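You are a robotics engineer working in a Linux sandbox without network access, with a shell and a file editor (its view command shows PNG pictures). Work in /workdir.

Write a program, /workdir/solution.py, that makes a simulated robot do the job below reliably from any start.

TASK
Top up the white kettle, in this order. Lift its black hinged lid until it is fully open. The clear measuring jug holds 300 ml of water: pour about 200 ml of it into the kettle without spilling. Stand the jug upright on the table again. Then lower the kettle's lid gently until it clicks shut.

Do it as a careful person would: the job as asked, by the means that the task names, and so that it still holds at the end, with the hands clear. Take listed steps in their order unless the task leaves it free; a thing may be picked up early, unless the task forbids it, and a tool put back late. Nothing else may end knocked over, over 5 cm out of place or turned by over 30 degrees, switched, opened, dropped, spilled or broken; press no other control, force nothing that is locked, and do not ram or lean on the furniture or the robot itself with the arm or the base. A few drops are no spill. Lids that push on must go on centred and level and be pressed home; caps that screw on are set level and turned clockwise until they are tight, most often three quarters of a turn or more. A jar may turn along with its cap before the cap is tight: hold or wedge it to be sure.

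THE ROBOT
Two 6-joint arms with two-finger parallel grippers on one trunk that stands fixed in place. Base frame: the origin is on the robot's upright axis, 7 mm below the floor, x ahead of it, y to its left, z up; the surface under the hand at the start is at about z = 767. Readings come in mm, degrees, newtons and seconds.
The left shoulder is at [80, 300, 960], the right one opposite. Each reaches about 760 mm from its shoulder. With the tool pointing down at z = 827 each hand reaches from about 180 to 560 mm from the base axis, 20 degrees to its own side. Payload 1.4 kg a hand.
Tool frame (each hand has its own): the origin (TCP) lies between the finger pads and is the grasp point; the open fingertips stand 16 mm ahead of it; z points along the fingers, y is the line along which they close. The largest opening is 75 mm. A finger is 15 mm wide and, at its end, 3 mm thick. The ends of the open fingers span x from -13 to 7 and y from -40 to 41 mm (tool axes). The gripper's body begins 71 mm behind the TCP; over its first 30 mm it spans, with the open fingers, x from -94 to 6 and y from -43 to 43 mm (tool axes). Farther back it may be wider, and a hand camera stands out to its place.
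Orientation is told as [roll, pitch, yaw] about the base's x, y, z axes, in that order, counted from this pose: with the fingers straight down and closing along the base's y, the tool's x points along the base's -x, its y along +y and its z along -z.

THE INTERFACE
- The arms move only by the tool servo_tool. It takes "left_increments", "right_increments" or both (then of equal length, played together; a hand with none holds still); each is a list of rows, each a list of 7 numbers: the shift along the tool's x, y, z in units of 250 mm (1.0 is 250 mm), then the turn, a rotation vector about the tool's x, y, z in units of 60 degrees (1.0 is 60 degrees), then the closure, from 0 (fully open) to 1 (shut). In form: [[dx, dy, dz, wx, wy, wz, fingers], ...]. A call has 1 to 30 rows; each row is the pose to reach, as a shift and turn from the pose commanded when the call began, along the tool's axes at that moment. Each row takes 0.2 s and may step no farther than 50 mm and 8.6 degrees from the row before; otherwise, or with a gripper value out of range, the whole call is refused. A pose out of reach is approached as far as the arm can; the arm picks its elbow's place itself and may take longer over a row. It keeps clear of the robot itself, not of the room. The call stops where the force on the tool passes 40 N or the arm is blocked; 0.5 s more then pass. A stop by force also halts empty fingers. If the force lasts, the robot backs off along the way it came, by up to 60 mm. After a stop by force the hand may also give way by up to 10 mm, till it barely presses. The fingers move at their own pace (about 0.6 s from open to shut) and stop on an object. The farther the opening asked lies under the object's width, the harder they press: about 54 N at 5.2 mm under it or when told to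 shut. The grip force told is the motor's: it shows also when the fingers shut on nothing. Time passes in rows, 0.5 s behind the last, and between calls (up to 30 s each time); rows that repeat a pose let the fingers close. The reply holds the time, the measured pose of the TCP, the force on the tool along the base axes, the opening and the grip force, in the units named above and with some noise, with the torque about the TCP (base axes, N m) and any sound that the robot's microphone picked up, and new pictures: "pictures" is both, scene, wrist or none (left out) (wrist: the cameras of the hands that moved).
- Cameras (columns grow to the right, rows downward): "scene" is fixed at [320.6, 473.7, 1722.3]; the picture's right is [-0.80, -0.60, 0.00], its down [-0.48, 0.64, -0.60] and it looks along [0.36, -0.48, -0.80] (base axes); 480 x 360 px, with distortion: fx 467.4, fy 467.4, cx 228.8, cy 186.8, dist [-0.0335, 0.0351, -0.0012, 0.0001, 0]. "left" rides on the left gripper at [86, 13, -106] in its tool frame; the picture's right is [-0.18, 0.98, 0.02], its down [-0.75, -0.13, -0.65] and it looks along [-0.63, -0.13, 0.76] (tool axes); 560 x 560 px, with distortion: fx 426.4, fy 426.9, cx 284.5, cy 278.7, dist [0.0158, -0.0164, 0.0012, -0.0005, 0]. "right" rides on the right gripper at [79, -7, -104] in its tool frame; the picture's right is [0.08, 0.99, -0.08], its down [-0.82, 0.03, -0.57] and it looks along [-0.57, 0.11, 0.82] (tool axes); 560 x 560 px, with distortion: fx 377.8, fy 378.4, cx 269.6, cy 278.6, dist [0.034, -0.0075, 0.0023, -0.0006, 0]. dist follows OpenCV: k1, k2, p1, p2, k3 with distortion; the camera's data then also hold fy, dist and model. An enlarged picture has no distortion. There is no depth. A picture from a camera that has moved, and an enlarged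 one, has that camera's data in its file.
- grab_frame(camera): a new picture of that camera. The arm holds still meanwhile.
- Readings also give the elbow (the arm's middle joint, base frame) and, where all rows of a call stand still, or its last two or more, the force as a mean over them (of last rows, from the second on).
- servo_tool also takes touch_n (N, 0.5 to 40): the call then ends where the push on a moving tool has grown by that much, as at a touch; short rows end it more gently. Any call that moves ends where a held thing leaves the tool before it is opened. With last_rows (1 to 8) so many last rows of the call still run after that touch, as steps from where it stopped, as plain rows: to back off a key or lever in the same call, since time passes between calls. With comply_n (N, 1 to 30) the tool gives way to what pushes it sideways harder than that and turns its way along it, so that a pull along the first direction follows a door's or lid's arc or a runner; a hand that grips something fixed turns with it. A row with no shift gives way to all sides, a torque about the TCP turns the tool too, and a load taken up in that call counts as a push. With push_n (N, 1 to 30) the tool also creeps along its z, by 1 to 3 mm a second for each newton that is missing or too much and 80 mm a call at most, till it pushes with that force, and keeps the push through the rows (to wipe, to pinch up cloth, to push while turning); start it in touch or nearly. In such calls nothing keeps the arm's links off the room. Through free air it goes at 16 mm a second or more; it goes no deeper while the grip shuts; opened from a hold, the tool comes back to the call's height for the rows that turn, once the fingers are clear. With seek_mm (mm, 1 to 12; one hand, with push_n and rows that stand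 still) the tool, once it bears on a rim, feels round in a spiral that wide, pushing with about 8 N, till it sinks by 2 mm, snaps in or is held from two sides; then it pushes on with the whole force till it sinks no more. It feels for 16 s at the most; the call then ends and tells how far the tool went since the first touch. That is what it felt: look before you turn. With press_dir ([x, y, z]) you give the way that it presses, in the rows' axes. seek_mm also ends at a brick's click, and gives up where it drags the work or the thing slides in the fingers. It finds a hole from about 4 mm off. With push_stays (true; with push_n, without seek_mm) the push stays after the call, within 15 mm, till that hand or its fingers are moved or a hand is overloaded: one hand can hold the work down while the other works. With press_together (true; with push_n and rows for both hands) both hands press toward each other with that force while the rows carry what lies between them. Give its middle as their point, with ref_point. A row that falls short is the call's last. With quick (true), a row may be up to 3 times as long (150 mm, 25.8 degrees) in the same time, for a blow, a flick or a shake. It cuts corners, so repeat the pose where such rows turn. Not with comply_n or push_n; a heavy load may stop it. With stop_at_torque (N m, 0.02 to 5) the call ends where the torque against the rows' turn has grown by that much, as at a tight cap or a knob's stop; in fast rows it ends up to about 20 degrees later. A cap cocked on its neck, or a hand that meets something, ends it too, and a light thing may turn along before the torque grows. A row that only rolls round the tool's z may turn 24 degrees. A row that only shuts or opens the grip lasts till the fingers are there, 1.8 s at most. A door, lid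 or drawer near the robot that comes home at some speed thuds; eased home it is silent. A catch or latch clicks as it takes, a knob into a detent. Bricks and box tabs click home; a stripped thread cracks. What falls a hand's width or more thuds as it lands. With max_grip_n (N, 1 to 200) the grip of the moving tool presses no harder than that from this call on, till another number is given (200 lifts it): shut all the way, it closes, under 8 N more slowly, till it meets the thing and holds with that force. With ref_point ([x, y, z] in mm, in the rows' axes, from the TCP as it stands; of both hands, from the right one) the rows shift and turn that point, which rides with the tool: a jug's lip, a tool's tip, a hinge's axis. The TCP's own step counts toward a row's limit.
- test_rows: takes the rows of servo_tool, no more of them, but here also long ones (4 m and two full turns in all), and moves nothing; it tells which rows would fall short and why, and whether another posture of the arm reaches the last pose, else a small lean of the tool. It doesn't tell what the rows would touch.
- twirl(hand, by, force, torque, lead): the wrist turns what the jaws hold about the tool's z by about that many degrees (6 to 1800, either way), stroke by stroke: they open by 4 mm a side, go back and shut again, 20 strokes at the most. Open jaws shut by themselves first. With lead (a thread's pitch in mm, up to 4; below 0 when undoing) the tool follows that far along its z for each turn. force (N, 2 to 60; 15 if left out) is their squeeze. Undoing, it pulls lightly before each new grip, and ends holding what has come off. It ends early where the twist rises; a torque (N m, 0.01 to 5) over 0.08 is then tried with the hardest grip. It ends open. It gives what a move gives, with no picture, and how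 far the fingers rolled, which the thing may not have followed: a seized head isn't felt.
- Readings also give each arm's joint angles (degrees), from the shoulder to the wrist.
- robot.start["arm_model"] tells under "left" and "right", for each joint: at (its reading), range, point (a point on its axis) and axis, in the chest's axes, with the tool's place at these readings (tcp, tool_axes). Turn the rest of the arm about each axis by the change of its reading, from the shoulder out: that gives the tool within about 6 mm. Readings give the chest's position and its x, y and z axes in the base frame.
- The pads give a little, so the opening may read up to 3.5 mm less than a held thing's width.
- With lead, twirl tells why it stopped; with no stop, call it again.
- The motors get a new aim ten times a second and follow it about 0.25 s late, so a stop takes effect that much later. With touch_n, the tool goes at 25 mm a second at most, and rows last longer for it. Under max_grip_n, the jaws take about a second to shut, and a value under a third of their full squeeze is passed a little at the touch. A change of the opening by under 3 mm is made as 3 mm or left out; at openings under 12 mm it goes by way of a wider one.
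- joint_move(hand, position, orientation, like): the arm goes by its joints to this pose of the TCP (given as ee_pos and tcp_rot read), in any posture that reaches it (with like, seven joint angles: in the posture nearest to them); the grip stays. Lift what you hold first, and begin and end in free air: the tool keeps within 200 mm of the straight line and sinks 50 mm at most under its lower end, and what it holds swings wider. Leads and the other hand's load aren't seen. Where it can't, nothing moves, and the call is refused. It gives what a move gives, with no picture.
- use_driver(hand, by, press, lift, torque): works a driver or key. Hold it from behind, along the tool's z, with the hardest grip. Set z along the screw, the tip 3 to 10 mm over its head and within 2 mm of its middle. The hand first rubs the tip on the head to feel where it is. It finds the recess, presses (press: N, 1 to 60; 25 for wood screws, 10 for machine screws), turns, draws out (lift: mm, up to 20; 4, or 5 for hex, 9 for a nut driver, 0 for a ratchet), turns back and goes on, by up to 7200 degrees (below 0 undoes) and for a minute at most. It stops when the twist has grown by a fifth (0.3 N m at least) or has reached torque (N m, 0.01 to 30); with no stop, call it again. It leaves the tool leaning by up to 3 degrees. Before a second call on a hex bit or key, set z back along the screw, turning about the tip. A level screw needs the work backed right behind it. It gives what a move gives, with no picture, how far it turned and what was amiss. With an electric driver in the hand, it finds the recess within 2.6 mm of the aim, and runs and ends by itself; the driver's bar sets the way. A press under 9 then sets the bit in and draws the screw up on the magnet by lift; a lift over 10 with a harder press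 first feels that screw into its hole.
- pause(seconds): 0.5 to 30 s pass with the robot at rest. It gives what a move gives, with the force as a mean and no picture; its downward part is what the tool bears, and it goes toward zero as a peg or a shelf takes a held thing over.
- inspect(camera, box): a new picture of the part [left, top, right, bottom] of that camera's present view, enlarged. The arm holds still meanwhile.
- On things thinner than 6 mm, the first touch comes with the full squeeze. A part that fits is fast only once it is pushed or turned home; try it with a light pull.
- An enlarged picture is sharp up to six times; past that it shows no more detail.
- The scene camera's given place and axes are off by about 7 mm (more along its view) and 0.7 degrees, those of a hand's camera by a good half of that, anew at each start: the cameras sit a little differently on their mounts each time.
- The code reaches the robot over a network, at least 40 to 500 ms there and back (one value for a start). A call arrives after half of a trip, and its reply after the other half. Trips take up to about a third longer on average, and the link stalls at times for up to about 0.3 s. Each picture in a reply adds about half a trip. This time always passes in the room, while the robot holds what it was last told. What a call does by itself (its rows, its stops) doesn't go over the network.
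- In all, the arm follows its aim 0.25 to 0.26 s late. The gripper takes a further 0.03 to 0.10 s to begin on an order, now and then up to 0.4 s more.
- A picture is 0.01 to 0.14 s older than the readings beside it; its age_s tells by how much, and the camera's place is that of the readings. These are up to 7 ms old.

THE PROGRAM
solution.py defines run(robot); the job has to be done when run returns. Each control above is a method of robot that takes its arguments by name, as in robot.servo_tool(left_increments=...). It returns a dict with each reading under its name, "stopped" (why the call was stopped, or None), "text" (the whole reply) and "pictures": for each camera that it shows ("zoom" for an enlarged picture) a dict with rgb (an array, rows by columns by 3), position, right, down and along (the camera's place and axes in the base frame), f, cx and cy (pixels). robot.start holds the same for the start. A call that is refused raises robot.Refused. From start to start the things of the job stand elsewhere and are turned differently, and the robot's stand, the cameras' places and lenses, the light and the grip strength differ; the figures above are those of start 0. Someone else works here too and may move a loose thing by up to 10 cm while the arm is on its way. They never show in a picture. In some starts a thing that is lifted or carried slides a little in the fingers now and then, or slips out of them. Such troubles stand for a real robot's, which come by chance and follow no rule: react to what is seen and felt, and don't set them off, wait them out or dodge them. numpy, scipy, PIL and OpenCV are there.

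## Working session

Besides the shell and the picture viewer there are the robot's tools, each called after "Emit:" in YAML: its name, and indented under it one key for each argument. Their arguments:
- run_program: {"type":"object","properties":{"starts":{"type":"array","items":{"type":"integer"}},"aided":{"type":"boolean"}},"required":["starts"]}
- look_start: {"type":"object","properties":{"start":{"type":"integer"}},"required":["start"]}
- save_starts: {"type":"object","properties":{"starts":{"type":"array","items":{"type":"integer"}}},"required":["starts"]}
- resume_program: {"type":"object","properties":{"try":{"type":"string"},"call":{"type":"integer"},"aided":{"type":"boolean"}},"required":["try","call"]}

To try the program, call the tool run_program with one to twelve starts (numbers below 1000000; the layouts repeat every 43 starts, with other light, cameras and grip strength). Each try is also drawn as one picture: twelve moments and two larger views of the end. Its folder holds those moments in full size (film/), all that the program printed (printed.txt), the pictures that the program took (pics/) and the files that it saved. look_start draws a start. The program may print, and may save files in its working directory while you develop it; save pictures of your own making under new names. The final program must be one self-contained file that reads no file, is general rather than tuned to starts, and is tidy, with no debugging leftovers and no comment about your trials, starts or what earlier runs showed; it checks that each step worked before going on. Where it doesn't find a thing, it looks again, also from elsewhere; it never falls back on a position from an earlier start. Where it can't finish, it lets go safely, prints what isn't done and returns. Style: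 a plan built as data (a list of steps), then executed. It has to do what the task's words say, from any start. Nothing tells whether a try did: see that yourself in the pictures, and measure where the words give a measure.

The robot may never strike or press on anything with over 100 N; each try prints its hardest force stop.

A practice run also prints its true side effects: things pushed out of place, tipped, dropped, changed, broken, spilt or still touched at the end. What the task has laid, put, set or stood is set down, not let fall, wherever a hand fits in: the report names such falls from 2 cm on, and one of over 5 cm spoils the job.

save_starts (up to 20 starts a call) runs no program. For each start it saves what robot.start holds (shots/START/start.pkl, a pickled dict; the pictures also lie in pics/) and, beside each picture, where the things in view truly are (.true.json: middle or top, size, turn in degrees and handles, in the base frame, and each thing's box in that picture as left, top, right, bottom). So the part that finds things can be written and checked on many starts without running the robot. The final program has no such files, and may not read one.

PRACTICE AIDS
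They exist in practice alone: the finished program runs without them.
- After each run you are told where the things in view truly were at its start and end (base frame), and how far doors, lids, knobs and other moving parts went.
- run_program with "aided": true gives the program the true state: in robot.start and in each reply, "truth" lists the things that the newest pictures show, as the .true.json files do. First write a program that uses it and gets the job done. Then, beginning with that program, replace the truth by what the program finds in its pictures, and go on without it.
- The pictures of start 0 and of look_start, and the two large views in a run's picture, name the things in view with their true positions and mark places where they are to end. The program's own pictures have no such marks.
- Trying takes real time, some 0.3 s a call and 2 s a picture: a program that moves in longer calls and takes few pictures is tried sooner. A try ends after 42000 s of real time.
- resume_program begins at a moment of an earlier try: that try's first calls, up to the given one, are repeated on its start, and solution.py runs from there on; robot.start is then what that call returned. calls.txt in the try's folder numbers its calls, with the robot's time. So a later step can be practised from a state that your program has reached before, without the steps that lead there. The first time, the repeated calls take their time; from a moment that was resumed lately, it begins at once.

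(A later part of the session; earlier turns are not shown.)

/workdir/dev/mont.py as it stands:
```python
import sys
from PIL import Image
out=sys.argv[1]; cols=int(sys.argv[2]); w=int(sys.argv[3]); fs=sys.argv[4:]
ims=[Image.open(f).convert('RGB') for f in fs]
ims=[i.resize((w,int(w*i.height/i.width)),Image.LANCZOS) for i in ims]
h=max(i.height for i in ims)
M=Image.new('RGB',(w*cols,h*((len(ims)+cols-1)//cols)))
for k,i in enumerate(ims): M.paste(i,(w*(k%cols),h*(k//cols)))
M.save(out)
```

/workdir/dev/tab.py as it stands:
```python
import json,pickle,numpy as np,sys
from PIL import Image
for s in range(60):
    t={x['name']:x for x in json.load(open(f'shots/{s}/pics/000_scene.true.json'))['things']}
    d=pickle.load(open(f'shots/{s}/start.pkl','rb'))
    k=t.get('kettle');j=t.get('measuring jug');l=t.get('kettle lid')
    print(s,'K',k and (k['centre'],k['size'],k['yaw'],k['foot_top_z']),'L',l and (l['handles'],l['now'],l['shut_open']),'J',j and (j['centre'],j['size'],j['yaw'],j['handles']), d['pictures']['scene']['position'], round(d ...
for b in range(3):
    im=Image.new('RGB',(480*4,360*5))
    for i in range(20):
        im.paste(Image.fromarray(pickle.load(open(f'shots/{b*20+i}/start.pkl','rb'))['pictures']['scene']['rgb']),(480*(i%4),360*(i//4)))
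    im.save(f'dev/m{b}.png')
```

```bash
cd /workdir; cat dev/exp/vis.py; cat dev/exp/common.py; cat dev/exp/e5.py
```

```text
from base import *
def apply(T,X): return X@T[:3,:3].T+T[:3,3]
def nudge(x,about=(0,0,0)):
    R=rot(np.radians(x[3:6]));return pose(R,np.asarray(about)-R@about+x[:3])
class View:
    def __init__(s,p):
        s.T=pose(np.stack([p['right'],p['down'],p['along']],1),p['position']);s.T[:3,:3]=Rotation.from_matrix(s.T[:3,:3]).as_matrix()
        s.f=np.array([p['f'],p.get('fy',p['f'])]);s.c=np.array([p['cx'],p['cy']]);rgb=p['rgb']
        if 'dist' in p:
            K=np.array([[s.f[0],0,s.c[0]],[0,s.f[1],s.c[1]],[0,0,1]])
            m=cv2.initUndistortRectifyMap(K,np.array(p['dist']),None,K,rgb.shape[1::-1],cv2.CV_32FC1)
            rgb=cv2.remap(rgb,*m,cv2.INTER_CUBIC,borderMode=cv2.BORDER_REPLICATE)
        s.rgb=rgb;s.size=np.array(rgb.shape[1::-1]);s.log=cv2.GaussianBlur(np.log(rgb.astype('f')+40),(0,0),0.7)
    def px(s,Xc): return Xc[...,:2]/np.maximum(Xc[...,2:],1)*s.f+s.c
def ring(r,z,a0=0,a1=360,n=48,spout=0,width=20,x=0,dz=0,pw=2):
    a=np.linspace(a0,a1,n+1);g=np.exp(-np.abs((a%360-180)/width)**pw);r=r+spout*g;a=np.radians(a)
    return np.c_[x+r*np.cos(a),r*np.sin(a),z+dz*g]
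def line(a,b,n): return np.linspace(a,b,n+1)
def flanks(r,z,eye,x=0):
    k=np.gradient(r,z);ex=eye[0]-x;d=np.arccos(np.clip((r-k*(z-eye[2]))/np.hypot(ex,eye[1]),-1,1));f=np.arctan2(eye[1],ex)
    return [np.c_[x+r*np.cos(f+s*d),r*np.sin(f+s*d),z][::s] for s in (1,-1)]
def bend(a,b,c,r,n=4):
    a,b,c=map(np.array,(a,b,c));t=np.linspace(0,1,n+1)[:,None]
    return b+(1-t)**2*r*unit(a-b)+t**2*r*unit(c-b)
def tube(xz,thick,wide,eye,pw=2):
    P=np.insert(xz,1,0,axis=1);t=unit(np.gradient(P,axis=0));m=unit(np.cross(t,eye-P));Y=np.array([0,1.,0]);u=np.cross(t,Y)
    a=thick*(m*u).sum(1,keepdims=True);b=wide*m[:,1:2];N=(abs(a)**pw+abs(b)**pw)**(1/pw)
    o=thick*np.sign(a)*abs(a/N)**(pw-1)*u+wide*np.sign(b)*abs(b/N)**(pw-1)*Y
    return [P+o,(P-o)[::-1]]
KP=dict(lr=59.4,lz=196.6,lt=1,ch=-42.4,chz=198.6,rr=59.3,rz=194.2,sp=18.0,sw=14.9,sdz=-1.8,spw=1.7,r0=79.6,r1=70.3,r2=60.3,br=79.0,bz=10.0,br0=79.6,bz0=0.5,hz0=176.4,hx1=120.5,hz1=179.9,hx2=128.3,hz2=45.8,hz3=33.1,hr1=30.5,hr2=26.3,ht=10.9,hw=11.3,wa=-95,ww=8.5,wz0=40.1,wz1=143.3,kx=-12.7,kr=11.7,kz=222.4,swa=-60.2,swr0=102.0,swr1=126.7,sww=13.2,swz=19.5)
def kettle(eye,P=KP):
    globals().update({'_'+k:v for k,v in P.items()})
    prof=np.poly1d(np.polyfit([15,100,190],[_r0,_r1,_r2],2))
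    C=[];a=np.degrees(np.arccos(_ch/_lr));L=ring(_lr,_lz,-a,a,40)
    C+=[(L-np.tanh(3*unit(L[:,:2])@unit(eye[:2]))[:,None]*[0,0,_lt],1,'lid'),(line(L[-1],L[0],10)+[0,0,_chz-_lz],0,'chord')]
    C+=[(ring(_rr,_rz,138,222,16,_sp,_sw,dz=_sdz,pw=_spw),0,'spout')]
    z=np.linspace(15,170,17);C+=[(c,0,'flank') for c in flanks(prof(z),z,eye)]
    C+=[(ring(_br,_bz,n=60)[::-1],1,'band'),(ring(_br0,_bz0,n=60),1,'foot')]
    b1=bend((60,_hz0),(_hx1,_hz1),(_hx2,_hz2),_hr1);b2=bend((_hx1,_hz1),(_hx2,_hz2),(75,_hz3),_hr2)
    xz=np.vstack([line((68,_hz0),b1[0],4)[:-1],b1,line(b1[-1],b2[0],8)[1:-1],b2,line(b2[-1],(80,_hz3),4)[1:]])
    C+=[(c,1,'handle') for c in tube(xz,_ht,_hw,eye)]
    def wall(s,z):
        r=prof(z)+0.5;a=np.radians(_wa)+s/70;return np.c_[r*np.cos(a),r*np.sin(a),z]
    W=[(-_ww,_wz0),(_ww,_wz0),(_ww,_wz1),(-_ww,_wz1),(-_ww,_wz0)]
    C+=[(wall(*line(W[i],W[i+1],[2,10][i%2]).T),1,'window') for i in range(4)]
    C+=[(ring(_kr,_kz,n=14,x=_kx),0,'knob')]
    W=[(_swr0,-_sww,_swz),(_swr1,-_sww,_swz),(_swr1,_sww,_swz),(_swr0,_sww,_swz)]
    C+=[(line(W[i],W[i+1],3)@rot([0,0,np.radians(_swa)]).T,1,'switch') for i in range(3)]
    A,B,pol,name=pack(C);M=(A+B)/2
    R=M[:,None]+unit(eye-M)[:,None]*np.arange(6,200,8)[:,None]
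    hid=((np.hypot(R[...,0],R[...,1])<prof(R[...,2])-1)&(R[...,2]<196)).any(1)
    face=(unit(M*[1,1,0])*unit(eye-M)).sum(1)
    hid|=np.isin(name,['window','band','foot'])&(face<0.15)
    return A,B,pol,name,~hid
def pack(C):
    return np.vstack([c[0][:-1] for c in C]),np.vstack([c[0][1:] for c in C]),np.concatenate([[c[1]]*(len(c[0])-1) for c in C]),np.concatenate([[c[2]]*(len(c[0])-1) for c in C])
JP=dict(rr=59.3,rz=144.5,sp=12.0,sw=17.1,sdz=-0.3,spw=2.0,r0=52.1,r1=59.5,br=50.5,bz=1.0,ir=50,iz=5,wr=51.5,wz=40.1,hz0=132.6,hx1=97.7,hz1=132.1,hx2=94.6,hz2=30.1,hr=19.4,ht=4.9,hw=11.4)
def jug(eye,P=JP):
    globals().update({'_'+k:v for k,v in P.items()})
    C=[(ring(_rr,_rz,n=60,spout=_sp,width=_sw,dz=_sdz,pw=_spw),0,'rim'),(ring(_br,_bz,n=36),0,'foot'),(ring(_ir,_iz,n=36),0,'floor'),(ring(_wr,_wz,n=40),1,'water')]
    C+=[(c,0,'flank') for c in flanks(np.linspace(_r0,_r1,15),np.linspace(8,135,15),eye)]
    b1=bend((60,_hz0),(_hx1,_hz1),(_hx2,_hz2),_hr,3)
    xz=np.vstack([line((61,_hz0),b1[0],3)[:-1],b1,line(b1[-1],(_hx2,_hz2+4),11)[1:]])
    C+=[(c,0,'handle') for c in tube(xz,_ht,_hw,eye,1.5)]
    A,B,pol,name=pack(C);M=(A+B)/2
    face=(unit(M*[1,1,0])*unit(eye-M)).sum(1)
    return A,B,pol,name,~((name=='foot')&(face<0))
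def edges(view,a,b,pol,L):
    "edge candidates across segments a-b: offsets, strengths"
    t=b-a;n=unit(t+1e-9)[:,::-1]*[-1,1];s=np.arange(-L-1,L+1.1,.5)
    G=((a+b)/2)[:,None,None]+np.linspace(-.4,.4,7)[:,None,None]*t[:,None,None]+s[:,None]*n[:,None,None]
    G=G.reshape(-1,len(s),2).astype('f')
    I=cv2.remap(view.log,G,None,cv2.INTER_LINEAR,borderMode=cv2.BORDER_REPLICATE).reshape(len(a),7,len(s),3).mean(1)
    D=I[:,2:]-I[:,:-2];g=np.sqrt((D**2).mean(2));g=np.where(pol[:,None]*D.sum(2)<0,0,g)
    l,m,r=g[:,:-2],g[:,1:-1],g[:,2:];pk=(m>l)&(m>=r)
    off=s[2:-2]+.25*np.where(pk,(r-l)/(2*m-l-r+1e-9),0)
    return n,off,m*pk
def assign(off,st,d,sig,g0):
    st=st**2/(st**2+g0**2)
    w=st*np.exp(-.5*((off-d[:,None])/sig)**2);W=w.sum(1)
    return (w*off).sum(1)/(W+1e-9),W/(W+.15),w.max(1)
def fit(view,model,T,about,prior,g0,P,x0=None,sigs=(5,3,2,1.3,1,1)):
    "world pose T nudged about point; returns x"
    x=np.zeros(6) if x0 is None else x0.copy();Ci=inv(view.T)
    for sig in sigs:
        M=Ci@nudge(x,about)@T;A,B,pol,name,vis=model(inv(M)[:3,3],P)
        a,b=view.px(apply(M,A)),view.px(apply(M,B));c=(a+b)/2;vis=vis&(c>3).all(1)&(c<view.size-4).all(1)&(np.linalg.norm(a-b,axis=1)>.5)
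        n,off,st=edges(view,a,b,pol,int(3*sig+1));mid=(A+B)/2;c=view.px(apply(M,mid))
        J=np.stack([((view.px(apply(Ci@nudge(x+e,about)@T,mid))-c)*n).sum(1)/.01 for e in np.eye(6)*.01],1)
        dx=np.zeros(6)
        for it in range(6):
            y,w,q=assign(off,st,J@dx,sig,g0);w=w*vis/(sig*2)**2
            H=J.T@(J*w[:,None])+np.diag(1/prior**2);dx=np.linalg.solve(H,J.T@(w*y)-x/prior**2)
        x=x+dx
    return dict(x=x,score=(q*vis).sum(),frac=(q*vis).sum()/max(vis.sum(),1),J=J,w=w,res=y-J@dx,n=n,H=H,a=a,b=b,vis=vis,q=q,name=name,T=nudge(x,about)@T)
def omaps(view,g0,blur,pre=0):
    I=cv2.GaussianBlur(view.log,(0,0),pre) if pre else view.log
    gx=cv2.Sobel(I,-1,1,0)/8;gy=cv2.Sobel(I,-1,0,1)/8;Z=((gx+1j*gy)**2).mean(2);m=abs(Z);m=m/(m+g0**2);th=np.angle(Z)
    O=np.stack([np.exp(5*(np.cos(th-2*np.pi*k/12)-1)) for k in range(12)]);O=(O-O.mean(0))*m
    return np.stack([cv2.GaussianBlur(o.astype('f'),(0,0),blur) for o in O])
def search(view,model,T,about,prior,g0,P,R=60):
    O=omaps(view,g0,2);Ci=inv(view.T);M=Ci@T;A,B,pol,name,vis=model(inv(M)[:3,3],P)
    a,b=view.px(apply(M,A))[vis],view.px(apply(M,B))[vis];t=b-a;o=np.round((np.arctan2(t[:,1],t[:,0])+np.pi/2)/np.pi*12).astype(int)%12
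    g=np.stack(np.meshgrid(np.arange(-R,R+1,2),np.arange(-R,R+1,2)),-1);c=np.round((a+b)/2+g[:,:,None]).astype(int)
    ok=(c>=0).all(-1)&(c<view.size).all(-1);c=np.clip(c,0,view.size-1);S=(O[o,c[...,1],c[...,0]]*ok).sum(-1).astype('f')
    pk=np.argwhere(S==cv2.dilate(S,np.ones((5,5))));pk=sorted(pk,key=lambda p:-S[tuple(p)])[:4]
    c0=view.px(apply(M,A.mean(0)));J=np.stack([(view.px(apply(Ci@nudge(e,about)@T,A.mean(0)))-c0)/.01 for e in np.eye(6)*.01],1)*prior
    return max((fit(view,model,T,about,prior,g0,P,prior*(np.linalg.pinv(J)@g[tuple(p)])) for p in pk),key=lambda f:f['score'])
def draw(view,f,k=2,crop=True,size=None):
    im=cv2.resize(view.rgb,None,fx=k,fy=k,interpolation=cv2.INTER_CUBIC)
    for a,b,q in zip(f['a'][f['vis']],f['b'][f['vis']],f['q'][f['vis']]):
        a,b=a*.7+b*.3,a*.3+b*.7
        cv2.line(im,tuple((((a+.5)*k-.5)*8).astype(int)),tuple((((b+.5)*k-.5)*8).astype(int)),(0,255,0) if q>.4 else (255,0,0),1,cv2.LINE_AA,3)
    if crop:
        p=f['a'][f['vis']]*k;c=(p.min(0)+p.max(0))/2;h=(p.max(0)-p.min(0)).max()+30;im=cv2.getRectSubPix(im,(int(h),int(h)),tuple(c))
    return cv2.resize(im,(size,size),interpolation=cv2.INTER_AREA) if size else im
def sheet(ims,cols,path='/workdir/dev/a.png'):
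    ims=list(ims)+[ims[0]*0]*(-len(ims)%cols);cv2.imwrite(path,np.vstack([np.hstack(ims[i:i+cols]) for i in range(0,len(ims),cols)])[...,::-1])
def frame(t,off):
    return pose(rot([0,0,np.radians(t['yaw'])]),[*t['centre'][:2],t['foot_top_z'][0]])@pose(p=[off,0,0])
def retract(robot,arms):
    home={}
    for h,a in arms.items():
        s=1 if h=='left' else -1
        X=pose(p=[0,0,100])@a.cmd;q=ik(h,X)[0]; q1=q-np.radians([0,25,0,0,0,0])
        home[h]=np.radians([-s*10,-40,95,75,0,s*70])
        a.follow([X,*fk(h,np.linspace(q,q1,5)[1:]),*fk(h,np.linspace(q1,home[h],14)[1:])],mm=45,deg=8.4)
    return home
def corr(robot,a,model,T,g0,P):
    v=View(a.r['pictures'][a.hand]);f=search(v,model,T,a.T[:3,3],np.array([12,12,12,3,3,3.]),g0,P,R=80)
    cv2.imwrite(f'fit{robot.n}.png',draw(v,f,1,False)[...,::-1])
    true=inv(nudge(f['x'],a.T[:3,3]))@a.T
    robot.log('fit',f['x'],f['frac'])
    dp=a.cmd[:3,3]-true[:3,3];dR=true[:3,:3].T@a.cmd[:3,:3]
    return lambda G:pose(G[...,:3,:3]@dR,G[...,:3,3]+dp)
def state(robot,p=None,c=None):
    r=robot.grab_frame(camera='scene') if p is None else zoom(robot,p,c,170);T=things(r)
    robot.log('TRUE',[(n,[t.get(k) for k in ('centre','yaw','tilt','now') if k in t]) for n,t in T.items() if n in('kettle','kettle lid','measuring jug')]);return T
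def run(robot):
    robot=Rec(robot);r=robot.grab_frame(camera='scene');p=r['pictures']['scene'];K=frame(things(r)['kettle'],-31.5)
    KS=np.array([80,80,80,10,10,10])
    b=Arm(robot,'right');G=K@pose(aim(-15,30,0),[-62,0,192])@pose(p=[-1,0,-16])
    pre=pose(p=[0,0,50])@G@pose(p=[0,0,-50]);b.joints(ik('right',pre)[0],pictures='wrist',hold=2)
    C=corr(robot,b,kettle,K,.03,KP);b.grip=1;b.follow([b.cmd],hold=3);b.follow([C(pose(p=[0,0,20])@G),C(G)],mm=8,hold=2,pictures='wrist')
    q=read_q(b.r,'right');b.follow([fk('right',q+jac('right',q).T@[0,0,-15,0,0,0]/KS)],mm=8,hold=2,pictures='wrist')
    h='left';a=Arm(robot,h);a.grip=1;X=a.T;q=ik(h,X)[0];J=jac(h,q);c=X[:3,3];state(robot,p,c)
    for F in range(12,40,2):
        a.follow([fk(h,q+J.T@[0,0,F,0,0,0]/KS)],mm=8,hold=2);robot.log(F)
        if a.T[2,3]-X[2,3]>8:
            T=state(robot,p,c)
            if T['kettle lid']['now']>3 or a.T[2,3]-X[2,3]>25: break
```

View /workdir/start0/pics/000_scene.png

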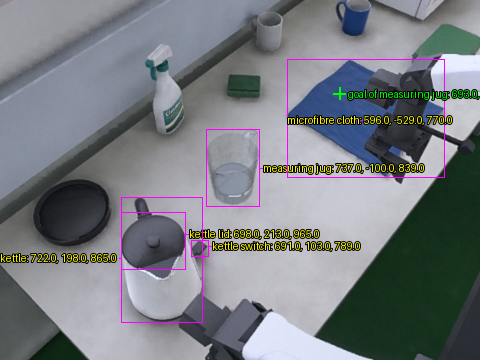

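```bash
cd /workdir; cat dev/exp/e3.py; echo ------; cat dev/exp/e4.py; echo -----; ls runs/009_start20 runs/009_start20/pics runs/011_start20; cat runs/011_start20/log.txt | cut -c1-260; python dev/tab.py | head -60
```

```text
def run(robot):
    robot=Rec(robot);T=things(robot.start);p=robot.start['pictures']['scene']
    K=frame(T['kettle'],-31.5);c=K[:3,3]+[0,0,210]
    arms={h:Arm(robot,h) for h in BASE};home=retract(robot,arms)
    def lid(t):return K@nudge(np.array([0,0,0,0,t,0.]),np.array([61,0,198.]))
    best=None
    for h in BASE:
      for psi in range(0,360,15):
        for al in (30,40,50):
          for a1 in (30,50,70,90,110):
            def G(t,psi=psi,al=al,a1=a1):return lid(t)@pose(aim(psi,al+(a1-al)*t/82,0),[-13,0,220])@pose(p=[4,0,-4])
            m=ik(h,np.array([G(t) for t in (0,20,40,60,82)]))[1].min()
            if best is None or m>best[0]:best=m,h,G,psi,al,a1
    m,h,G=best[:3];robot.log(best);a=arms[h];a.grip=0.
    pre=pose(p=[0,0,25])@G(0)@pose(p=[0,0,-60])
    a.joints(ik(h,pose(p=[0,0,40])@pre)[0]);a.follow([pre],pictures='wrist',hold=2)
    C=corr(robot,a,kettle,K,.03,KP);a.grip=.3
    a.follow([C(G(0))],mm=10,hold=2,pictures='wrist');state(robot,p,c)
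    a.grip=1;a.follow([a.cmd],hold=4,max_grip_n=200)
    X=a.T;a.follow([X]);ok=False
    for dz in range(15,100,5):
        a.follow([pose(p=[0,0,dz])@X],mm=3,hold=2)
        if a.T[2,3]-X[2,3]>5:
            T=state(robot,p,c)
            if T['kettle lid']['now']>3: ok=True;break
            if T['kettle']['tilt']>3:break
    if not ok:
        a.follow([X],mm=5);a.grip=.3;a.follow([a.cmd],hold=4);a.follow([pre]);return
    a.follow([C(G(35))],deg=3,mm=5,hold=2);state(robot,p,c)
    a.grip=.3;a.follow([a.cmd],hold=8);state(robot,p,c);robot.pause(seconds=5);t=state(robot,p,c)['kettle lid']['now']
    a.follow([C(G(u)) for u in np.linspace(35,t,5)])
    a.grip=1;a.follow([a.cmd],hold=4)
    for t in (45,60,70,80,85):
        a.follow([C(G(t))],deg=2,hold=2);state(robot,p,c)
    a.grip=.3;a.follow([a.cmd],hold=8);robot.pause(seconds=5);state(robot,p,c)
    a.grip=1;a.follow([a.cmd],hold=4)
    a.follow([C(G(t)) for t in range(80,10,-5)],deg=3)
    for t in (8,4,0):
        a.follow([C(G(t))],deg=1,hold=2);state(robot,p,c)
    X=a.cmd
    for dz in range(5,45,5): a.follow([pose(p=[0,0,-dz])@X],mm=3,hold=2)
    a.follow([X],mm=10)
    a.grip=.3;a.follow([a.cmd],hold=4);a.follow([pre]);state(robot,p,c)
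------
def run(robot):
    robot=Rec(robot);p=robot.grab_frame(camera='scene')['pictures']['scene']
    h='left';a=Arm(robot,h);a.grip=1;X=a.T;q=ik(h,X)[0];KS=np.array([100,100,100,22,10,10]);J=jac(h,q);c=X[:3,3]
    for F in range(6,34,2):
        a.follow([fk(h,q+J.T@[0,0,F,0,0,0]/KS)],mm=4,hold=2);robot.log(F,np.degrees(ik(h,a.cmd)[0]-read_q(a.r,h)),-J.T@np.r_[a.r[h+'_mean force'],a.r[h+'_torque']])
        if a.T[2,3]-X[2,3]>5:
            T=state(robot,p,c)
            if T['kettle lid']['now']>3 or a.T[2,3]-X[2,3]>25: break
-----
runs/009_start20:
calls.txt
film
film.png
fit4.png
log.pkl
log.txt
pics
printed.txt
solution.py

runs/009_start20/pics:
000_left.json
000_left.png
000_right.json
000_right.png
000_scene.json
000_scene.png
006_left.json
006_left.png
007_left.json
007_left.png
008_zoom.json
008_zoom.png
023_zoom.json
023_zoom.png
025_zoom.json
025_zoom.png
028_zoom.json
028_zoom.png
030_zoom.json
030_zoom.png

runs/011_start20:
calls.txt
film
film.png
log.pkl
log.txt
pics
printed.txt
solution.py
[2] left t 24.7 at [474.3 115.2 982.7] lag [ -7.3  -1.5 -25.1   1.2   4.5  -2. ] F [0.0, 0.1, -4.9] gap 22.8 51.8 None {}
[2] 6 [ 0.  -1.4 -1.2 -1.7  2.7 -0.1] [ 0.1 -1.8 -1.3 -0.3  0.5  0. ]
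[3] left t 26.3 at [474.5 115.3 983.5] lag [ -9.2  -2.2 -33.1   1.6   6.   -2.6] F [1.9, -1.5, -4.7] gap 22.8 52.4 None {}
[3] 8 [ 0.  -1.8 -1.6 -2.3  3.7 -0.1] [ 0.8 -2.1 -0.9  0.   0.9  0.2]
[4] left t 28.0 at [474.7 115.7 983.9] lag [-10.9  -2.8 -41.5   2.    7.6  -3.2] F [1.4, -1.8, -7.0] gap 22.8 51.4 None {}
[4] 10 [-0.1 -2.3 -1.9 -3.   4.5 -0. ] [ 0.3 -3.2 -2.4 -0.6  0.9  0. ]
[5] left t 29.7 at [474.4 115.4 984.4] lag [-12.9  -4.1 -49.9   2.5   9.   -3.9] F [0.2, 1.5, -9.5] gap 22.8 51.9 None {}
[5] 12 [ 0.  -2.7 -2.3 -3.7  5.4  0.1] [-0.7 -4.5 -4.2 -1.4  0.8 -0. ]
[6] left t 31.3 at [474.5 115.8 984.9] lag [-14.3  -4.9 -58.2   2.9  10.4  -4.4] F [0.6, -0.4, -11.2] gap 22.8 52.3 None {}
[6] 14 [ 0.  -3.2 -2.6 -4.4  6.1  0.2] [-0.2 -4.7 -3.9 -1.2  1.1  0. ]
[7] left t 33.0 at [474.6 116.2 985.2] lag [-15.5  -5.9 -66.8   3.4  11.9  -5.1] F [0.0, -0.2, -11.6] gap 22.8 52.2 None {}
[7] 16 [-0.1 -3.7 -3.  -4.9  7.   0.3] [-0.2 -5.  -4.5 -1.5  1.2 -0. ]
[8] left t 34.7 at [474.5 116.3 985.7] lag [-16.7  -7.2 -75.2   3.8  13.2  -5.8] F [-0.5, 1.2, -13.6] gap 22.8 52.5 None {}
[8] 18 [ 0.  -4.1 -3.4 -5.6  7.7  0.5] [-0.5 -5.8 -5.2 -1.7  1.3  0.1]
[9] left t 36.3 at [474.6 116.9 986.5] lag [-17.5  -8.2 -83.3   4.3  14.6  -6.2] F [1.6, -2.1, -12.6] gap 22.8 51.9 None {}
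[9] 20 [ 0.  -4.6 -3.7 -6.3  8.5  0.7] [ 0.5 -6.  -4.2 -1.   1.8  0.3]
[10] left t 38.0 at [474.7 116.8 987.2] lag [-18.   -9.9 -91.5   4.4  15.7  -6.8] F [2.2, -1.4, -15.0] gap 22.8 52.2 None {}
[10] 22 [ 0.  -5.  -4.1 -7.   9.1  1.2] [ 0.3 -6.3 -4.9 -1.2  1.8  0.3]
[11] TRUE [('kettle lid', [[480.0, 138.0, 952.0], 0.1]), ('measuring jug', [[557.0, -86.0, 824.0], 95.0, 0]), ('kettle', [[477.0, 165.0, 850.0], 98.0, 1])]
[12] left t 39.9 at [475.9 118.4 992.5] lag [-17.3 -10.1 -95.1   4.8  16.2  -6.8] F [0.4, -1.0, -16.2] gap 22.8 51.8 None {}
[12] 24 [ 0.  -5.2 -4.2 -7.6  9.2  1.4] [ 0.4 -6.5 -4.9 -1.2  1.9  0.4]
[13] TRUE [('kettle lid', [[481.0, 140.0, 957.0], 0.1]), ('measuring jug', [[557.0, -86.0, 824.0], 95.0, 0]), ('kettle', [[480.0, 166.0, 855.0], 99.0, 1])]
[14] left t 41.8 at [ 479.   118.7 1002. ] lag [-14.5 -11.8 -94.4   5.1  16.1  -7.2] F [1.9, -0.7, -15.0] gap 22.8 52.4 None {}
[14] 26 [ 0.  -5.2 -4.1 -7.5  9.4  1. ] [ 0.4 -6.3 -4.7 -1.1  1.9  0.4]
[15] TRUE [('kettle lid', [[485.0, 139.0, 966.0], 0.1]), ('measuring jug', [[557.0, -86.0, 824.0], 95.0, 0]), ('kettle', [[485.0, 164.0, 865.0], 99.0, 3])]
[16] left t 43.7 at [ 479.3  120.7 1007.6] lag [-14.2 -11.8 -97.6   5.4  16.6  -7.4] F [1.8, -2.6, -15.0] gap 22.8 51.8 None {}
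[16] 28 [-0.1 -5.1 -4.3 -8.1  9.6  1.4] [ 0.7 -6.2 -4.2 -0.8  2.1  0.4]
[17] TRUE [('kettle lid', [[486.0, 141.0, 972.0], 0.1]), ('measuring jug', [[557.0, -86.0, 824.0], 95.0, 0]), ('kettle', [[486.0, 165.0, 870.0], 100.0, 3])]
0 K ([722.0, 198.0, 865.0], [219.0, 156.0, 196.0], -32.0, [767.0, 962.0]) L ([[684.0, 222.0, 989.0]], -0.0, [0.0, 82.0]) J ([737.0, -100.0, 839.0], [173.0, 120.0, 145.0], -86.0, [[743.0, -180.0, 846.0]]) [ 320.6  473.7 1722.3] 467
1 K ([431.0, 214.0, 853.0], [219.0, 156.0, 196.0], -129.0, [755.0, 950.0]) L ([[459.0, 248.0, 977.0]], -0.0, [0.0, 82.0]) J ([598.0, -104.0, 827.0], [173.0, 120.0, 145.0], -127.0, [[550.0, -168.0, 834.0]]) [ 579.7  539.1 1725.8] 444
2 K ([599.0, 15.0, 865.0], [219.0, 156.0, 196.0], -23.0, [767.0, 963.0]) L ([[559.0, 33.0, 989.0]], -0.0, [0.0, 82.0]) J ([515.0, -191.0, 839.0], [173.0, 120.0, 145.0], 174.0, [[435.0, -183.0, 847.0]]) [ 305.5  444.8 1718.6] 472
3 K ([610.0, 76.0, 859.0], [219.0, 156.0, 196.0], -57.0, [761.0, 957.0]) L ([[586.0, 113.0, 983.0]], -0.0, [0.0, 82.0]) J ([463.0, -69.0, 834.0], [173.0, 120.0, 145.0], -173.0, [[384.0, -79.0, 841.0]]) [ 199.7 -393.4 1717. ] 476
4 K ([484.0, 216.0, 859.0], [219.0, 156.0, 196.0], -82.0, [761.0, 956.0]) L ([[478.0, 260.0, 983.0]], -0.0, [0.0, 82.0]) J ([528.0, -30.0, 833.0], [173.0, 120.0, 145.0], 149.0, [[459.0, 11.0, 840.0]]) [ 948.1 -484.6 1440.8] 472
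5 K ([490.0, 279.0, 851.0], [219.0, 156.0, 196.0], -105.0, [753.0, 949.0]) L ([[501.0, 322.0, 976.0]], -0.0, [0.0, 82.0]) J ([535.0, -26.0, 826.0], [173.0, 120.0, 145.0], 167.0, [[457.0, -8.0, 833.0]]) [  27.6  976.4 2285.7] 472
6 K ([567.0, 176.0, 866.0], [219.0, 156.0, 196.0], 139.0, [768.0, 964.0]) L ([[600.0, 147.0, 990.0]], -0.0, [0.0, 82.0]) J ([566.0, -72.0, 840.0], [173.0, 120.0, 145.0], 85.0, [[573.0, 8.0, 848.0]]) [ 261.2 -443.6 1721. ] 309
7 K ([593.0, 299.0, 848.0], [219.0, 156.0, 196.0], -177.0, [751.0, 946.0]) L ([[638.0, 301.0, 973.0]], -0.0, [0.0, 82.0]) J ([766.0, -74.0, 823.0], [173.0, 120.0, 145.0], 33.0, [[833.0, -30.0, 830.0]]) [ 666.5 -809.9 1924.4] 467
8 K ([513.0, 120.0, 858.0], [219.0, 156.0, 196.0], 97.0, [760.0, 956.0]) L ([[518.0, 76.0, 982.0]], -0.0, [0.0, 82.0]) J ([597.0, -263.0, 833.0], [173.0, 120.0, 145.0], 63.0, [[634.0, -192.0, 840.0]]) [ 881.8  446.1 1597.4] 437
9 K ([571.0, 189.0, 860.0], [219.0, 156.0, 196.0], 130.0, [762.0, 958.0]) L ([[599.0, 155.0, 984.0]], -0.0, [0.0, 82.0]) J ([722.0, -94.0, 834.0], [173.0, 120.0, 145.0], -99.0, [[710.0, -173.0, 842.0]]) [ 165.2  324.1 1737. ] 467
10 K ([454.0, 42.0, 855.0], [219.0, 156.0, 196.0], 95.0, [757.0, 953.0]) L ([[458.0, -2.0, 979.0]], -0.0, [0.0, 82.0]) J ([537.0, -266.0, 829.0], [173.0, 120.0, 145.0], 59.0, [[578.0, -197.0, 837.0]]) [  796.6 -1312.3  1871.7] 472
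11 K ([454.0, -96.0, 862.0], [219.0, 156.0, 196.0], 35.0, [764.0, 960.0]) L ([[418.0, -121.0, 987.0]], -0.0, [0.0, 82.0]) J ([281.0, -465.0, 837.0], [173.0, 120.0, 145.0], 50.0, [[333.0, -404.0, 844.0]]) [-348.5 -492.7 1560.3] 400
12 K ([537.0, 84.0, 858.0], [219.0, 156.0, 196.0], -51.0, [760.0, 956.0]) L ([[509.0, 119.0, 983.0]], -0.0, [0.0, 82.0]) J ([444.0, -88.0, 833.0], [173.0, 120.0, 145.0], -50.0, [[496.0, -150.0, 840.0]]) [ 157.  -386.  1708.5] 470
13 K ([580.0, 224.0, 848.0], [219.0, 156.0, 196.0], -80.0, [750.0, 946.0]) L ([[572.0, 267.0, 973.0]], -0.0, [0.0, 82.0]) J ([733.0, -65.0, 823.0], [173.0, 120.0, 145.0], 117.0, [[696.0, 7.0, 830.0]]) [ 639.9 -651.1 1558.3] 431
14 K ([439.0, 160.0, 861.0], [219.0, 156.0, 196.0], -104.0, [763.0, 959.0]) L ([[450.0, 203.0, 985.0]], -0.0, [0.0, 82.0]) J ([537.0, -107.0, 835.0], [173.0, 120.0, 145.0], -5.0, [[617.0, -114.0, 843.0]]) [ 547.6  529.7 1647.5] 430
15 K ([593.0, 126.0, 863.0], [219.0, 156.0, 196.0], 120.0, [765.0, 960.0]) L ([[615.0, 88.0, 987.0]], -0.0, [0.0, 82.0]) J ([573.0, -225.0, 837.0], [173.0, 120.0, 145.0], -12.0, [[651.0, -243.0, 844.0]]) [ 249.3  598.5 1539.8] 385
16 K ([556.0, 118.0, 860.0], [219.0, 156.0, 196.0], 142.0, [762.0, 958.0]) L ([[591.0, 91.0, 985.0]], -0.0, [0.0, 82.0]) J ([372.0, -88.0, 835.0], [173.0, 120.0, 145.0], 31.0, [[441.0, -47.0, 842.0]]) [ 923.9  270.6 1592.6] 418
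17 K ([542.0, 251.0, 851.0], [219.0, 156.0, 196.0], 101.0, [753.0, 949.0]) L ([[550.0, 207.0, 975.0]], -0.0, [0.0, 82.0]) J ([567.0, -193.0, 825.0], [173.0, 120.0, 145.0], 155.0, [[494.0, -159.0, 833.0]]) [ 706.5  660.4 1550.2] 407
18 K ([514.0, 142.0, 862.0], [219.0, 156.0, 196.0], 111.0, [764.0, 960.0]) L ([[530.0, 101.0, 986.0]], -0.0, [0.0, 82.0]) J ([547.0, -170.0, 837.0], [173.0, 120.0, 145.0], -164.0, [[470.0, -192.0, 844.0]]) [ 713.   502.3 1627. ] 428
19 K ([474.0, 114.0, 856.0], [219.0, 156.0, 196.0], 15.0, [758.0, 954.0]) L ([[431.0, 102.0, 981.0]], -0.0, [0.0, 82.0]) J ([586.0, -176.0, 831.0], [173.0, 120.0, 145.0], 88.0, [[588.0, -96.0, 838.0]]) [ 920.1 -404.  1518.7] 391
20 K ([476.0, 167.0, 850.0], [219.0, 156.0, 196.0], 96.0, [752.0, 948.0]) L ([[481.0, 123.0, 974.0]], -0.0, [0.0, 82.0]) J ([557.0, -86.0, 824.0], [173.0, 120.0, 145.0], 95.0, [[550.0, -6.0, 832.0]]) [ 693.8  487.6 1633. ] 420
21 K ([454.0, 139.0, 861.0], [219.0, 156.0, 196.0], -78.0, [763.0, 959.0]) L ([[445.0, 182.0, 986.0]], -0.0, [0.0, 82.0]) J ([724.0, 14.0, 836.0], [173.0, 120.0, 145.0], 61.0, [[763.0, 84.0, 843.0]]) [ 907.4 -571.7 1480.9] 473
22 K ([529.0, 130.0, 858.0], [219.0, 156.0, 196.0], 56.0, [760.0, 956.0]) L ([[504.0, 93.0, 982.0]], -0.0, [0.0, 82.0]) J ([537.0, -182.0, 832.0], [173.0, 120.0, 145.0], 38.0, [[600.0, -132.0, 840.0]]) [ 514.5  544.  1653.1] 451
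23 K ([599.0, -59.0, 850.0], [219.0, 156.0, 196.0], 62.0, [752.0, 948.0]) L ([[578.0, -98.0, 974.0]], -0.0, [0.0, 82.0]) J ([330.0, -286.0, 824.0], [173.0, 120.0, 145.0], 157.0, [[256.0, -254.0, 832.0]]) [-271.5 -472.6 1456.5] 463
24 K ([592.0, 94.0, 852.0], [219.0, 156.0, 196.0], 160.0, [755.0, 950.0]) L ([[633.0, 78.0, 977.0]], -0.0, [0.0, 82.0]) J ([607.0, -145.0, 827.0], [173.0, 120.0, 145.0], 124.0, [[562.0, -78.0, 834.0]]) [1021.1  -96.7 1674.1] 414
25 K ([478.0, 53.0, 859.0], [219.0, 156.0, 196.0], 17.0, [761.0, 957.0]) L ([[435.0, 40.0, 983.0]], -0.0, [0.0, 82.0]) J ([616.0, -165.0, 833.0], [173.0, 120.0, 145.0], 94.0, [[610.0, -85.0, 841.0]]) [ 366.8  516.8 1656.2] 472
26 K ([530.0, 166.0, 854.0], [219.0, 156.0, 196.0], -107.0, [756.0, 952.0]) L ([[542.0, 208.0, 978.0]], -0.0, [0.0, 82.0]) J ([538.0, -176.0, 829.0], [173.0, 120.0, 145.0], 179.0, [[458.0, -174.0, 836.0]]) [ 596.9  593.4 1573.8] 450
27 K ([570.0, 66.0, 865.0], [219.0, 156.0, 196.0], -3.0, [767.0, 963.0]) L ([[526.0, 68.0, 989.0]], -0.0, [0.0, 82.0]) J ([568.0, -162.0, 839.0], [173.0, 120.0, 145.0], 124.0, [[523.0, -96.0, 847.0]]) [ 443.4  463.2 1722. ] 477
28 K ([467.0, 247.0, 859.0], [219.0, 156.0, 196.0], -133.0, [761.0, 957.0]) L ([[497.0, 280.0, 983.0]], -0.0, [0.0, 82.0]) J ([577.0, -20.0, 833.0], [173.0, 120.0, 145.0], 93.0, [[572.0, 60.0, 841.0]]) [ 748.2 -469.8 1646. ] 446
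29 K ([457.0, 185.0, 850.0], [219.0, 156.0, 196.0], -38.0, [752.0, 948.0]) L ([[422.0, 212.0, 975.0]], -0.0, [0.0, 82.0]) J ([636.0, -74.0, 825.0], [173.0, 120.0, 145.0], -6.0, [[716.0, -83.0, 832.0]]) [ 171.1 -494.9 1604.8] 331
30 K ([527.0, 167.0, 848.0], [219.0, 156.0, 196.0], 88.0, [750.0, 946.0]) L ([[525.0, 123.0, 973.0]], -0.0, [0.0, 82.0]) J ([544.0, -230.0, 823.0], [173.0, 120.0, 145.0], 141.0, [[482.0, -179.0, 830.0]]) [1012.3  598.2 1860.5] 458
31 K ([593.0, 167.0, 867.0], [219.0, 156.0, 196.0], 7.0, [769.0, 965.0]) L ([[549.0, 162.0, 991.0]], -0.0, [0.0, 82.0]) J ([603.0, -32.0, 841.0], [173.0, 120.0, 145.0], -168.0, [[524.0, -49.0, 849.0]]) [ 104.1  311.  1710. ] 458
32 K ([586.0, 78.0, 863.0], [219.0, 156.0, 196.0], -24.0, [765.0, 961.0]) L ([[545.0, 96.0, 987.0]], -0.0, [0.0, 82.0]) J ([544.0, -213.0, 838.0], [173.0, 120.0, 145.0], 6.0, [[624.0, -204.0, 845.0]]) [1062.8   48.4 1622.1] 407
33 K ([508.0, 199.0, 862.0], [219.0, 156.0, 196.0], 1.0, [764.0, 960.0]) L ([[464.0, 199.0, 986.0]], -0.0, [0.0, 82.0]) J ([499.0, -169.0, 837.0], [173.0, 120.0, 145.0], -128.0, [[449.0, -232.0, 844.0]]) [ 761.1  786.8 1841.2] 458
34 K ([598.0, 271.0, 863.0], [219.0, 156.0, 196.0], -174.0, [765.0, 961.0]) L ([[642.0, 276.0, 987.0]], -0.0, [0.0, 82.0]) J ([504.0, 20.0, 838.0], [173.0, 120.0, 145.0], -46.0, [[560.0, -38.0, 845.0]]) [1006.7  349.4 1669.7] 401
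35 K ([634.0, -287.0, 867.0], [219.0, 156.0, 196.0], -149.0, [769.0, 965.0]) L ([[672.0, -264.0, 992.0]], -0.0, [0.0, 82.0]) J ([486.0, -598.0, 842.0], [173.0, 120.0, 145.0], 158.0, [[412.0, -568.0, 849.0]]) [ 145.1 -937.7 1665.3] 425
36 K ([511.0, 42.0, 867.0], [219.0, 156.0, 196.0], 89.0, [769.0, 965.0]) L ([[511.0, -2.0, 991.0]], -0.0, [0.0, 82.0]) J ([486.0, -257.0, 842.0], [173.0, 120.0, 145.0], 163.0, [[409.0, -234.0, 849.0]]) [ 284.6  491.4 1684.2] 407
37 K ([527.0, 255.0, 859.0], [219.0, 156.0, 196.0], 115.0, [761.0, 957.0]) L ([[546.0, 215.0, 983.0]], -0.0, [0.0, 82.0]) J ([633.0, -135.0, 834.0], [173.0, 120.0, 145.0], 165.0, [[555.0, -113.0, 841.0]]) [ 984.8   -2.9 1751.5] 386
38 K ([493.0, 231.0, 863.0], [219.0, 156.0, 196.0], -18.0, [765.0, 961.0]) L ([[451.0, 245.0, 987.0]], -0.0, [0.0, 82.0]) J ([743.0, -111.0, 838.0], [173.0, 120.0, 145.0], 102.0, [[726.0, -33.0, 845.0]]) [ 520.7 -700.5 1484.1] 391
39 K ([693.0, 264.0, 851.0], [219.0, 156.0, 196.0], -3.0, [753.0, 949.0]) L ([[649.0, 267.0, 976.0]], -0.0, [0.0, 82.0]) J ([617.0, -173.0, 826.0], [173.0, 120.0, 145.0], -30.0, [[686.0, -214.0, 833.0]]) [ 136.1  547.1 2035.8] 463
40 K ([525.0, 77.0, 859.0], [219.0, 156.0, 196.0], -16.0, [761.0, 957.0]) L ([[482.0, 90.0, 984.0]], -0.0, [0.0, 82.0]) J ([313.0, -117.0, 834.0], [173.0, 120.0, 145.0], 73.0, [[336.0, -40.0, 841.0]]) [ 757.2 -399.9 1668. ] 467
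41 K ([556.0, 185.0, 851.0], [219.0, 156.0, 196.0], -178.0, [753.0, 949.0]) L ([[600.0, 187.0, 975.0]], -0.0, [0.0, 82.0]) J ([616.0, -148.0, 825.0], [173.0, 120.0, 145.0], 48.0, [[669.0, -88.0, 833.0]]) [ 987.4   50.9 1690.6] 417
42 K ([519.0, 248.0, 865.0], [219.0, 156.0, 196.0], 65.0, [767.0, 963.0]) L ([[500.0, 208.0, 989.0]], -0.0, [0.0, 82.0]) J ([534.0, -11.0, 839.0], [173.0, 120.0, 145.0], -161.0, [[458.0, -37.0, 847.0]]) [ 961.3 -799.5 1736.3] 463
43 K ([722.0, 198.0, 865.0], [219.0, 156.0, 196.0], -32.0, [767.0, 962.0]) L ([[684.0, 222.0, 989.0]], -0.0, [0.0, 82.0]) J ([737.0, -100.0, 839.0], [173.0, 120.0, 145.0], -86.0, [[743.0, -180.0, 846.0]]) [ 456.6  591.5 1670.6] 463
44 K ([431.0, 214.0, 853.0], [219.0, 156.0, 196.0], -129.0, [755.0, 950.0]) L ([[459.0, 248.0, 977.0]], -0.0, [0.0, 82.0]) J ([598.0, -104.0, 827.0], [173.0, 120.0, 145.0], -127.0, [[550.0, -168.0, 834.0]]) [ 558.7  737.3 2024.1] 467
45 K ([599.0, 15.0, 865.0], [219.0, 156.0, 196.0], -23.0, [767.0, 963.0]) L ([[559.0, 33.0, 989.0]], -0.0, [0.0, 82.0]) J ([515.0, -191.0, 839.0], [173.0, 120.0, 145.0], 174.0, [[435.0, -183.0, 847.0]]) [ 230.2  837.3 1822.5] 463
46 K ([610.0, 76.0, 859.0], [219.0, 156.0, 196.0], -57.0, [761.0, 957.0]) L ([[586.0, 113.0, 983.0]], -0.0, [0.0, 82.0]) J ([463.0, -69.0, 834.0], [173.0, 120.0, 145.0], -173.0, [[384.0, -79.0, 841.0]]) [1040.7 -121.1 1579.6] 416
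47 K ([484.0, 216.0, 859.0], [219.0, 156.0, 196.0], -82.0, [761.0, 956.0]) L ([[478.0, 260.0, 983.0]], -0.0, [0.0, 82.0]) J ([528.0, -30.0, 833.0], [173.0, 120.0, 145.0], 149.0, [[459.0, 11.0, 840.0]]) [1061.4 -124.9 1558.3] 463
48 K ([490.0, 279.0, 851.0], [219.0, 156.0, 196.0], -105.0, [753.0, 949.0]) L ([[501.0, 322.0, 976.0]], -0.0, [0.0, 82.0]) J ([535.0, -26.0, 826.0], [173.0, 120.0, 145.0], 167.0, [[457.0, -8.0, 833.0]]) [-7.0000e-01  7.9330e+02  1.8792e+03] 472
49 K ([567.0, 176.0, 866.0], [219.0, 156.0, 196.0], 139.0, [768.0, 964.0]) L ([[600.0, 147.0, 990.0]], -0.0, [0.0, 82.0]) J ([566.0, -72.0, 840.0], [173.0, 120.0, 145.0], 85.0, [[573.0, 8.0, 848.0]]) [ 973.4 -120.2 1749.2] 458
50 K ([593.0, 299.0, 848.0], [219.0, 156.0, 196.0], -177.0, [751.0, 946.0]) L ([[638.0, 301.0, 973.0]], -0.0, [0.0, 82.0]) J ([766.0, -74.0, 823.0], [173.0, 120.0, 145.0], 33.0, [[833.0, -30.0, 830.0]]) [ 288.7 -530.2 1633.5] 310
51 K ([513.0, 120.0, 858.0], [219.0, 156.0, 196.0], 97.0, [760.0, 956.0]) L ([[518.0, 76.0, 982.0]], -0.0, [0.0, 82.0]) J ([597.0, -263.0, 833.0], [173.0, 120.0, 145.0], 63.0, [[634.0, -192.0, 840.0]]) [ 977.3 -539.6 1468.6] 363
52 K ([571.0, 189.0, 860.0], [219.0, 156.0, 196.0], 130.0, [762.0, 958.0]) L ([[599.0, 155.0, 984.0]], -0.0, [0.0, 82.0]) J ([722.0, -94.0, 834.0], [173.0, 120.0, 145.0], -99.0, [[710.0, -173.0, 842.0]]) [ 158.  -573.8 2013.1] 462
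53 K ([454.0, 42.0, 855.0], [219.0, 156.0, 196.0], 95.0, [757.0, 953.0]) L ([[458.0, -2.0, 979.0]], -0.0, [0.0, 82.0]) J ([537.0, -266.0, 829.0], [173.0, 120.0, 145.0], 59.0, [[578.0, -197.0, 837.0]]) [ 907.1  -19.4 1711.1] 412
54 K ([454.0, -96.0, 862.0], [219.0, 156.0, 196.0], 35.0, [764.0, 960.0]) L ([[418.0, -121.0, 987.0]], -0.0, [0.0, 82.0]) J ([281.0, -465.0, 837.0], [173.0, 120.0, 145.0], 50.0, [[333.0, -404.0, 844.0]]) [ 965.8 -395.8 1675.8] 467
55 K ([537.0, 84.0, 858.0], [219.0, 156.0, 196.0], -51.0, [760.0, 956.0]) L ([[509.0, 119.0, 983.0]], -0.0, [0.0, 82.0]) J ([444.0, -88.0, 833.0], [173.0, 120.0, 145.0], -50.0, [[496.0, -150.0, 840.0]]) [ 714.6  512.9 1605.5] 467
56 K ([580.0, 224.0, 848.0], [219.0, 156.0, 196.0], -80.0, [750.0, 946.0]) L ([[572.0, 267.0, 973.0]], -0.0, [0.0, 82.0]) J ([733.0, -65.0, 823.0], [173.0, 120.0, 145.0], 117.0, [[696.0, 7.0, 830.0]]) [ 562.2  823.9 1955.8] 477
57 K ([439.0, 160.0, 861.0], [219.0, 156.0, 196.0], -104.0, [763.0, 959.0]) L ([[450.0, 203.0, 985.0]], -0.0, [0.0, 82.0]) J ([537.0, -107.0, 835.0], [173.0, 120.0, 145.0], -5.0, [[617.0, -114.0, 843.0]]) [ 603.7  535.6 1629.6] 409
58 K ([593.0, 126.0, 863.0], [219.0, 156.0, 196.0], 120.0, [765.0, 960.0]) L ([[615.0, 88.0, 987.0]], -0.0, [0.0, 82.0]) J ([573.0, -225.0, 837.0], [173.0, 120.0, 145.0], -12.0, [[651.0, -243.0, 844.0]]) [ 986.7 -146.8 1716.8] 407
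59 K ([556.0, 118.0, 860.0], [219.0, 156.0, 196.0], 142.0, [762.0, 958.0]) L ([[591.0, 91.0, 985.0]], -0.0, [0.0, 82.0]) J ([372.0, -88.0, 835.0], [173.0, 120.0, 145.0], 31.0, [[441.0, -47.0, 842.0]]) [ 798.3 -496.4 1530.2] 458
```

```bash
cd /workdir; ls runs/006_start20/pics runs/012_start20/pics; python dev/mont.py dev/a.png 3 500 runs/009_start20/pics/006_left.png runs/009_start20/pics/007_left.png runs/009_start20/pics/008_zoom.png runs/012_start20/pics/*right.png
```

```text
runs/006_start20/pics:
000_left.json
000_left.png
000_right.json
000_right.png
000_scene.json
000_scene.png
003_left.json
003_left.png
007_right.json
007_right.png
009_scene.json
009_scene.png
010_zoom.json
010_zoom.png
011_zoom.json
011_zoom.png
012_left.json
012_left.png
014_left.json
014_left.png
015_zoom.json
015_zoom.png
016_left.json
016_left.png
018_left.json
018_left.png
019_left.json
019_left.png
021_right.json
021_right.png
023_right.json
023_right.png
025_zoom.json
025_zoom.png
028_right.json
028_right.png
031_right.json
031_right.png
032_right.json
032_right.png

runs/012_start20/pics:
014_scene.json
014_scene.png
015_right.json
015_right.png
018_right.json
018_right.png
020_right.json
020_right.png
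021_zoom.json
021_zoom.png
026_zoom.json
026_zoom.png
028_zoom.json
028_zoom.png
031_zoom.json
031_zoom.png
033_zoom.json
033_zoom.png
```

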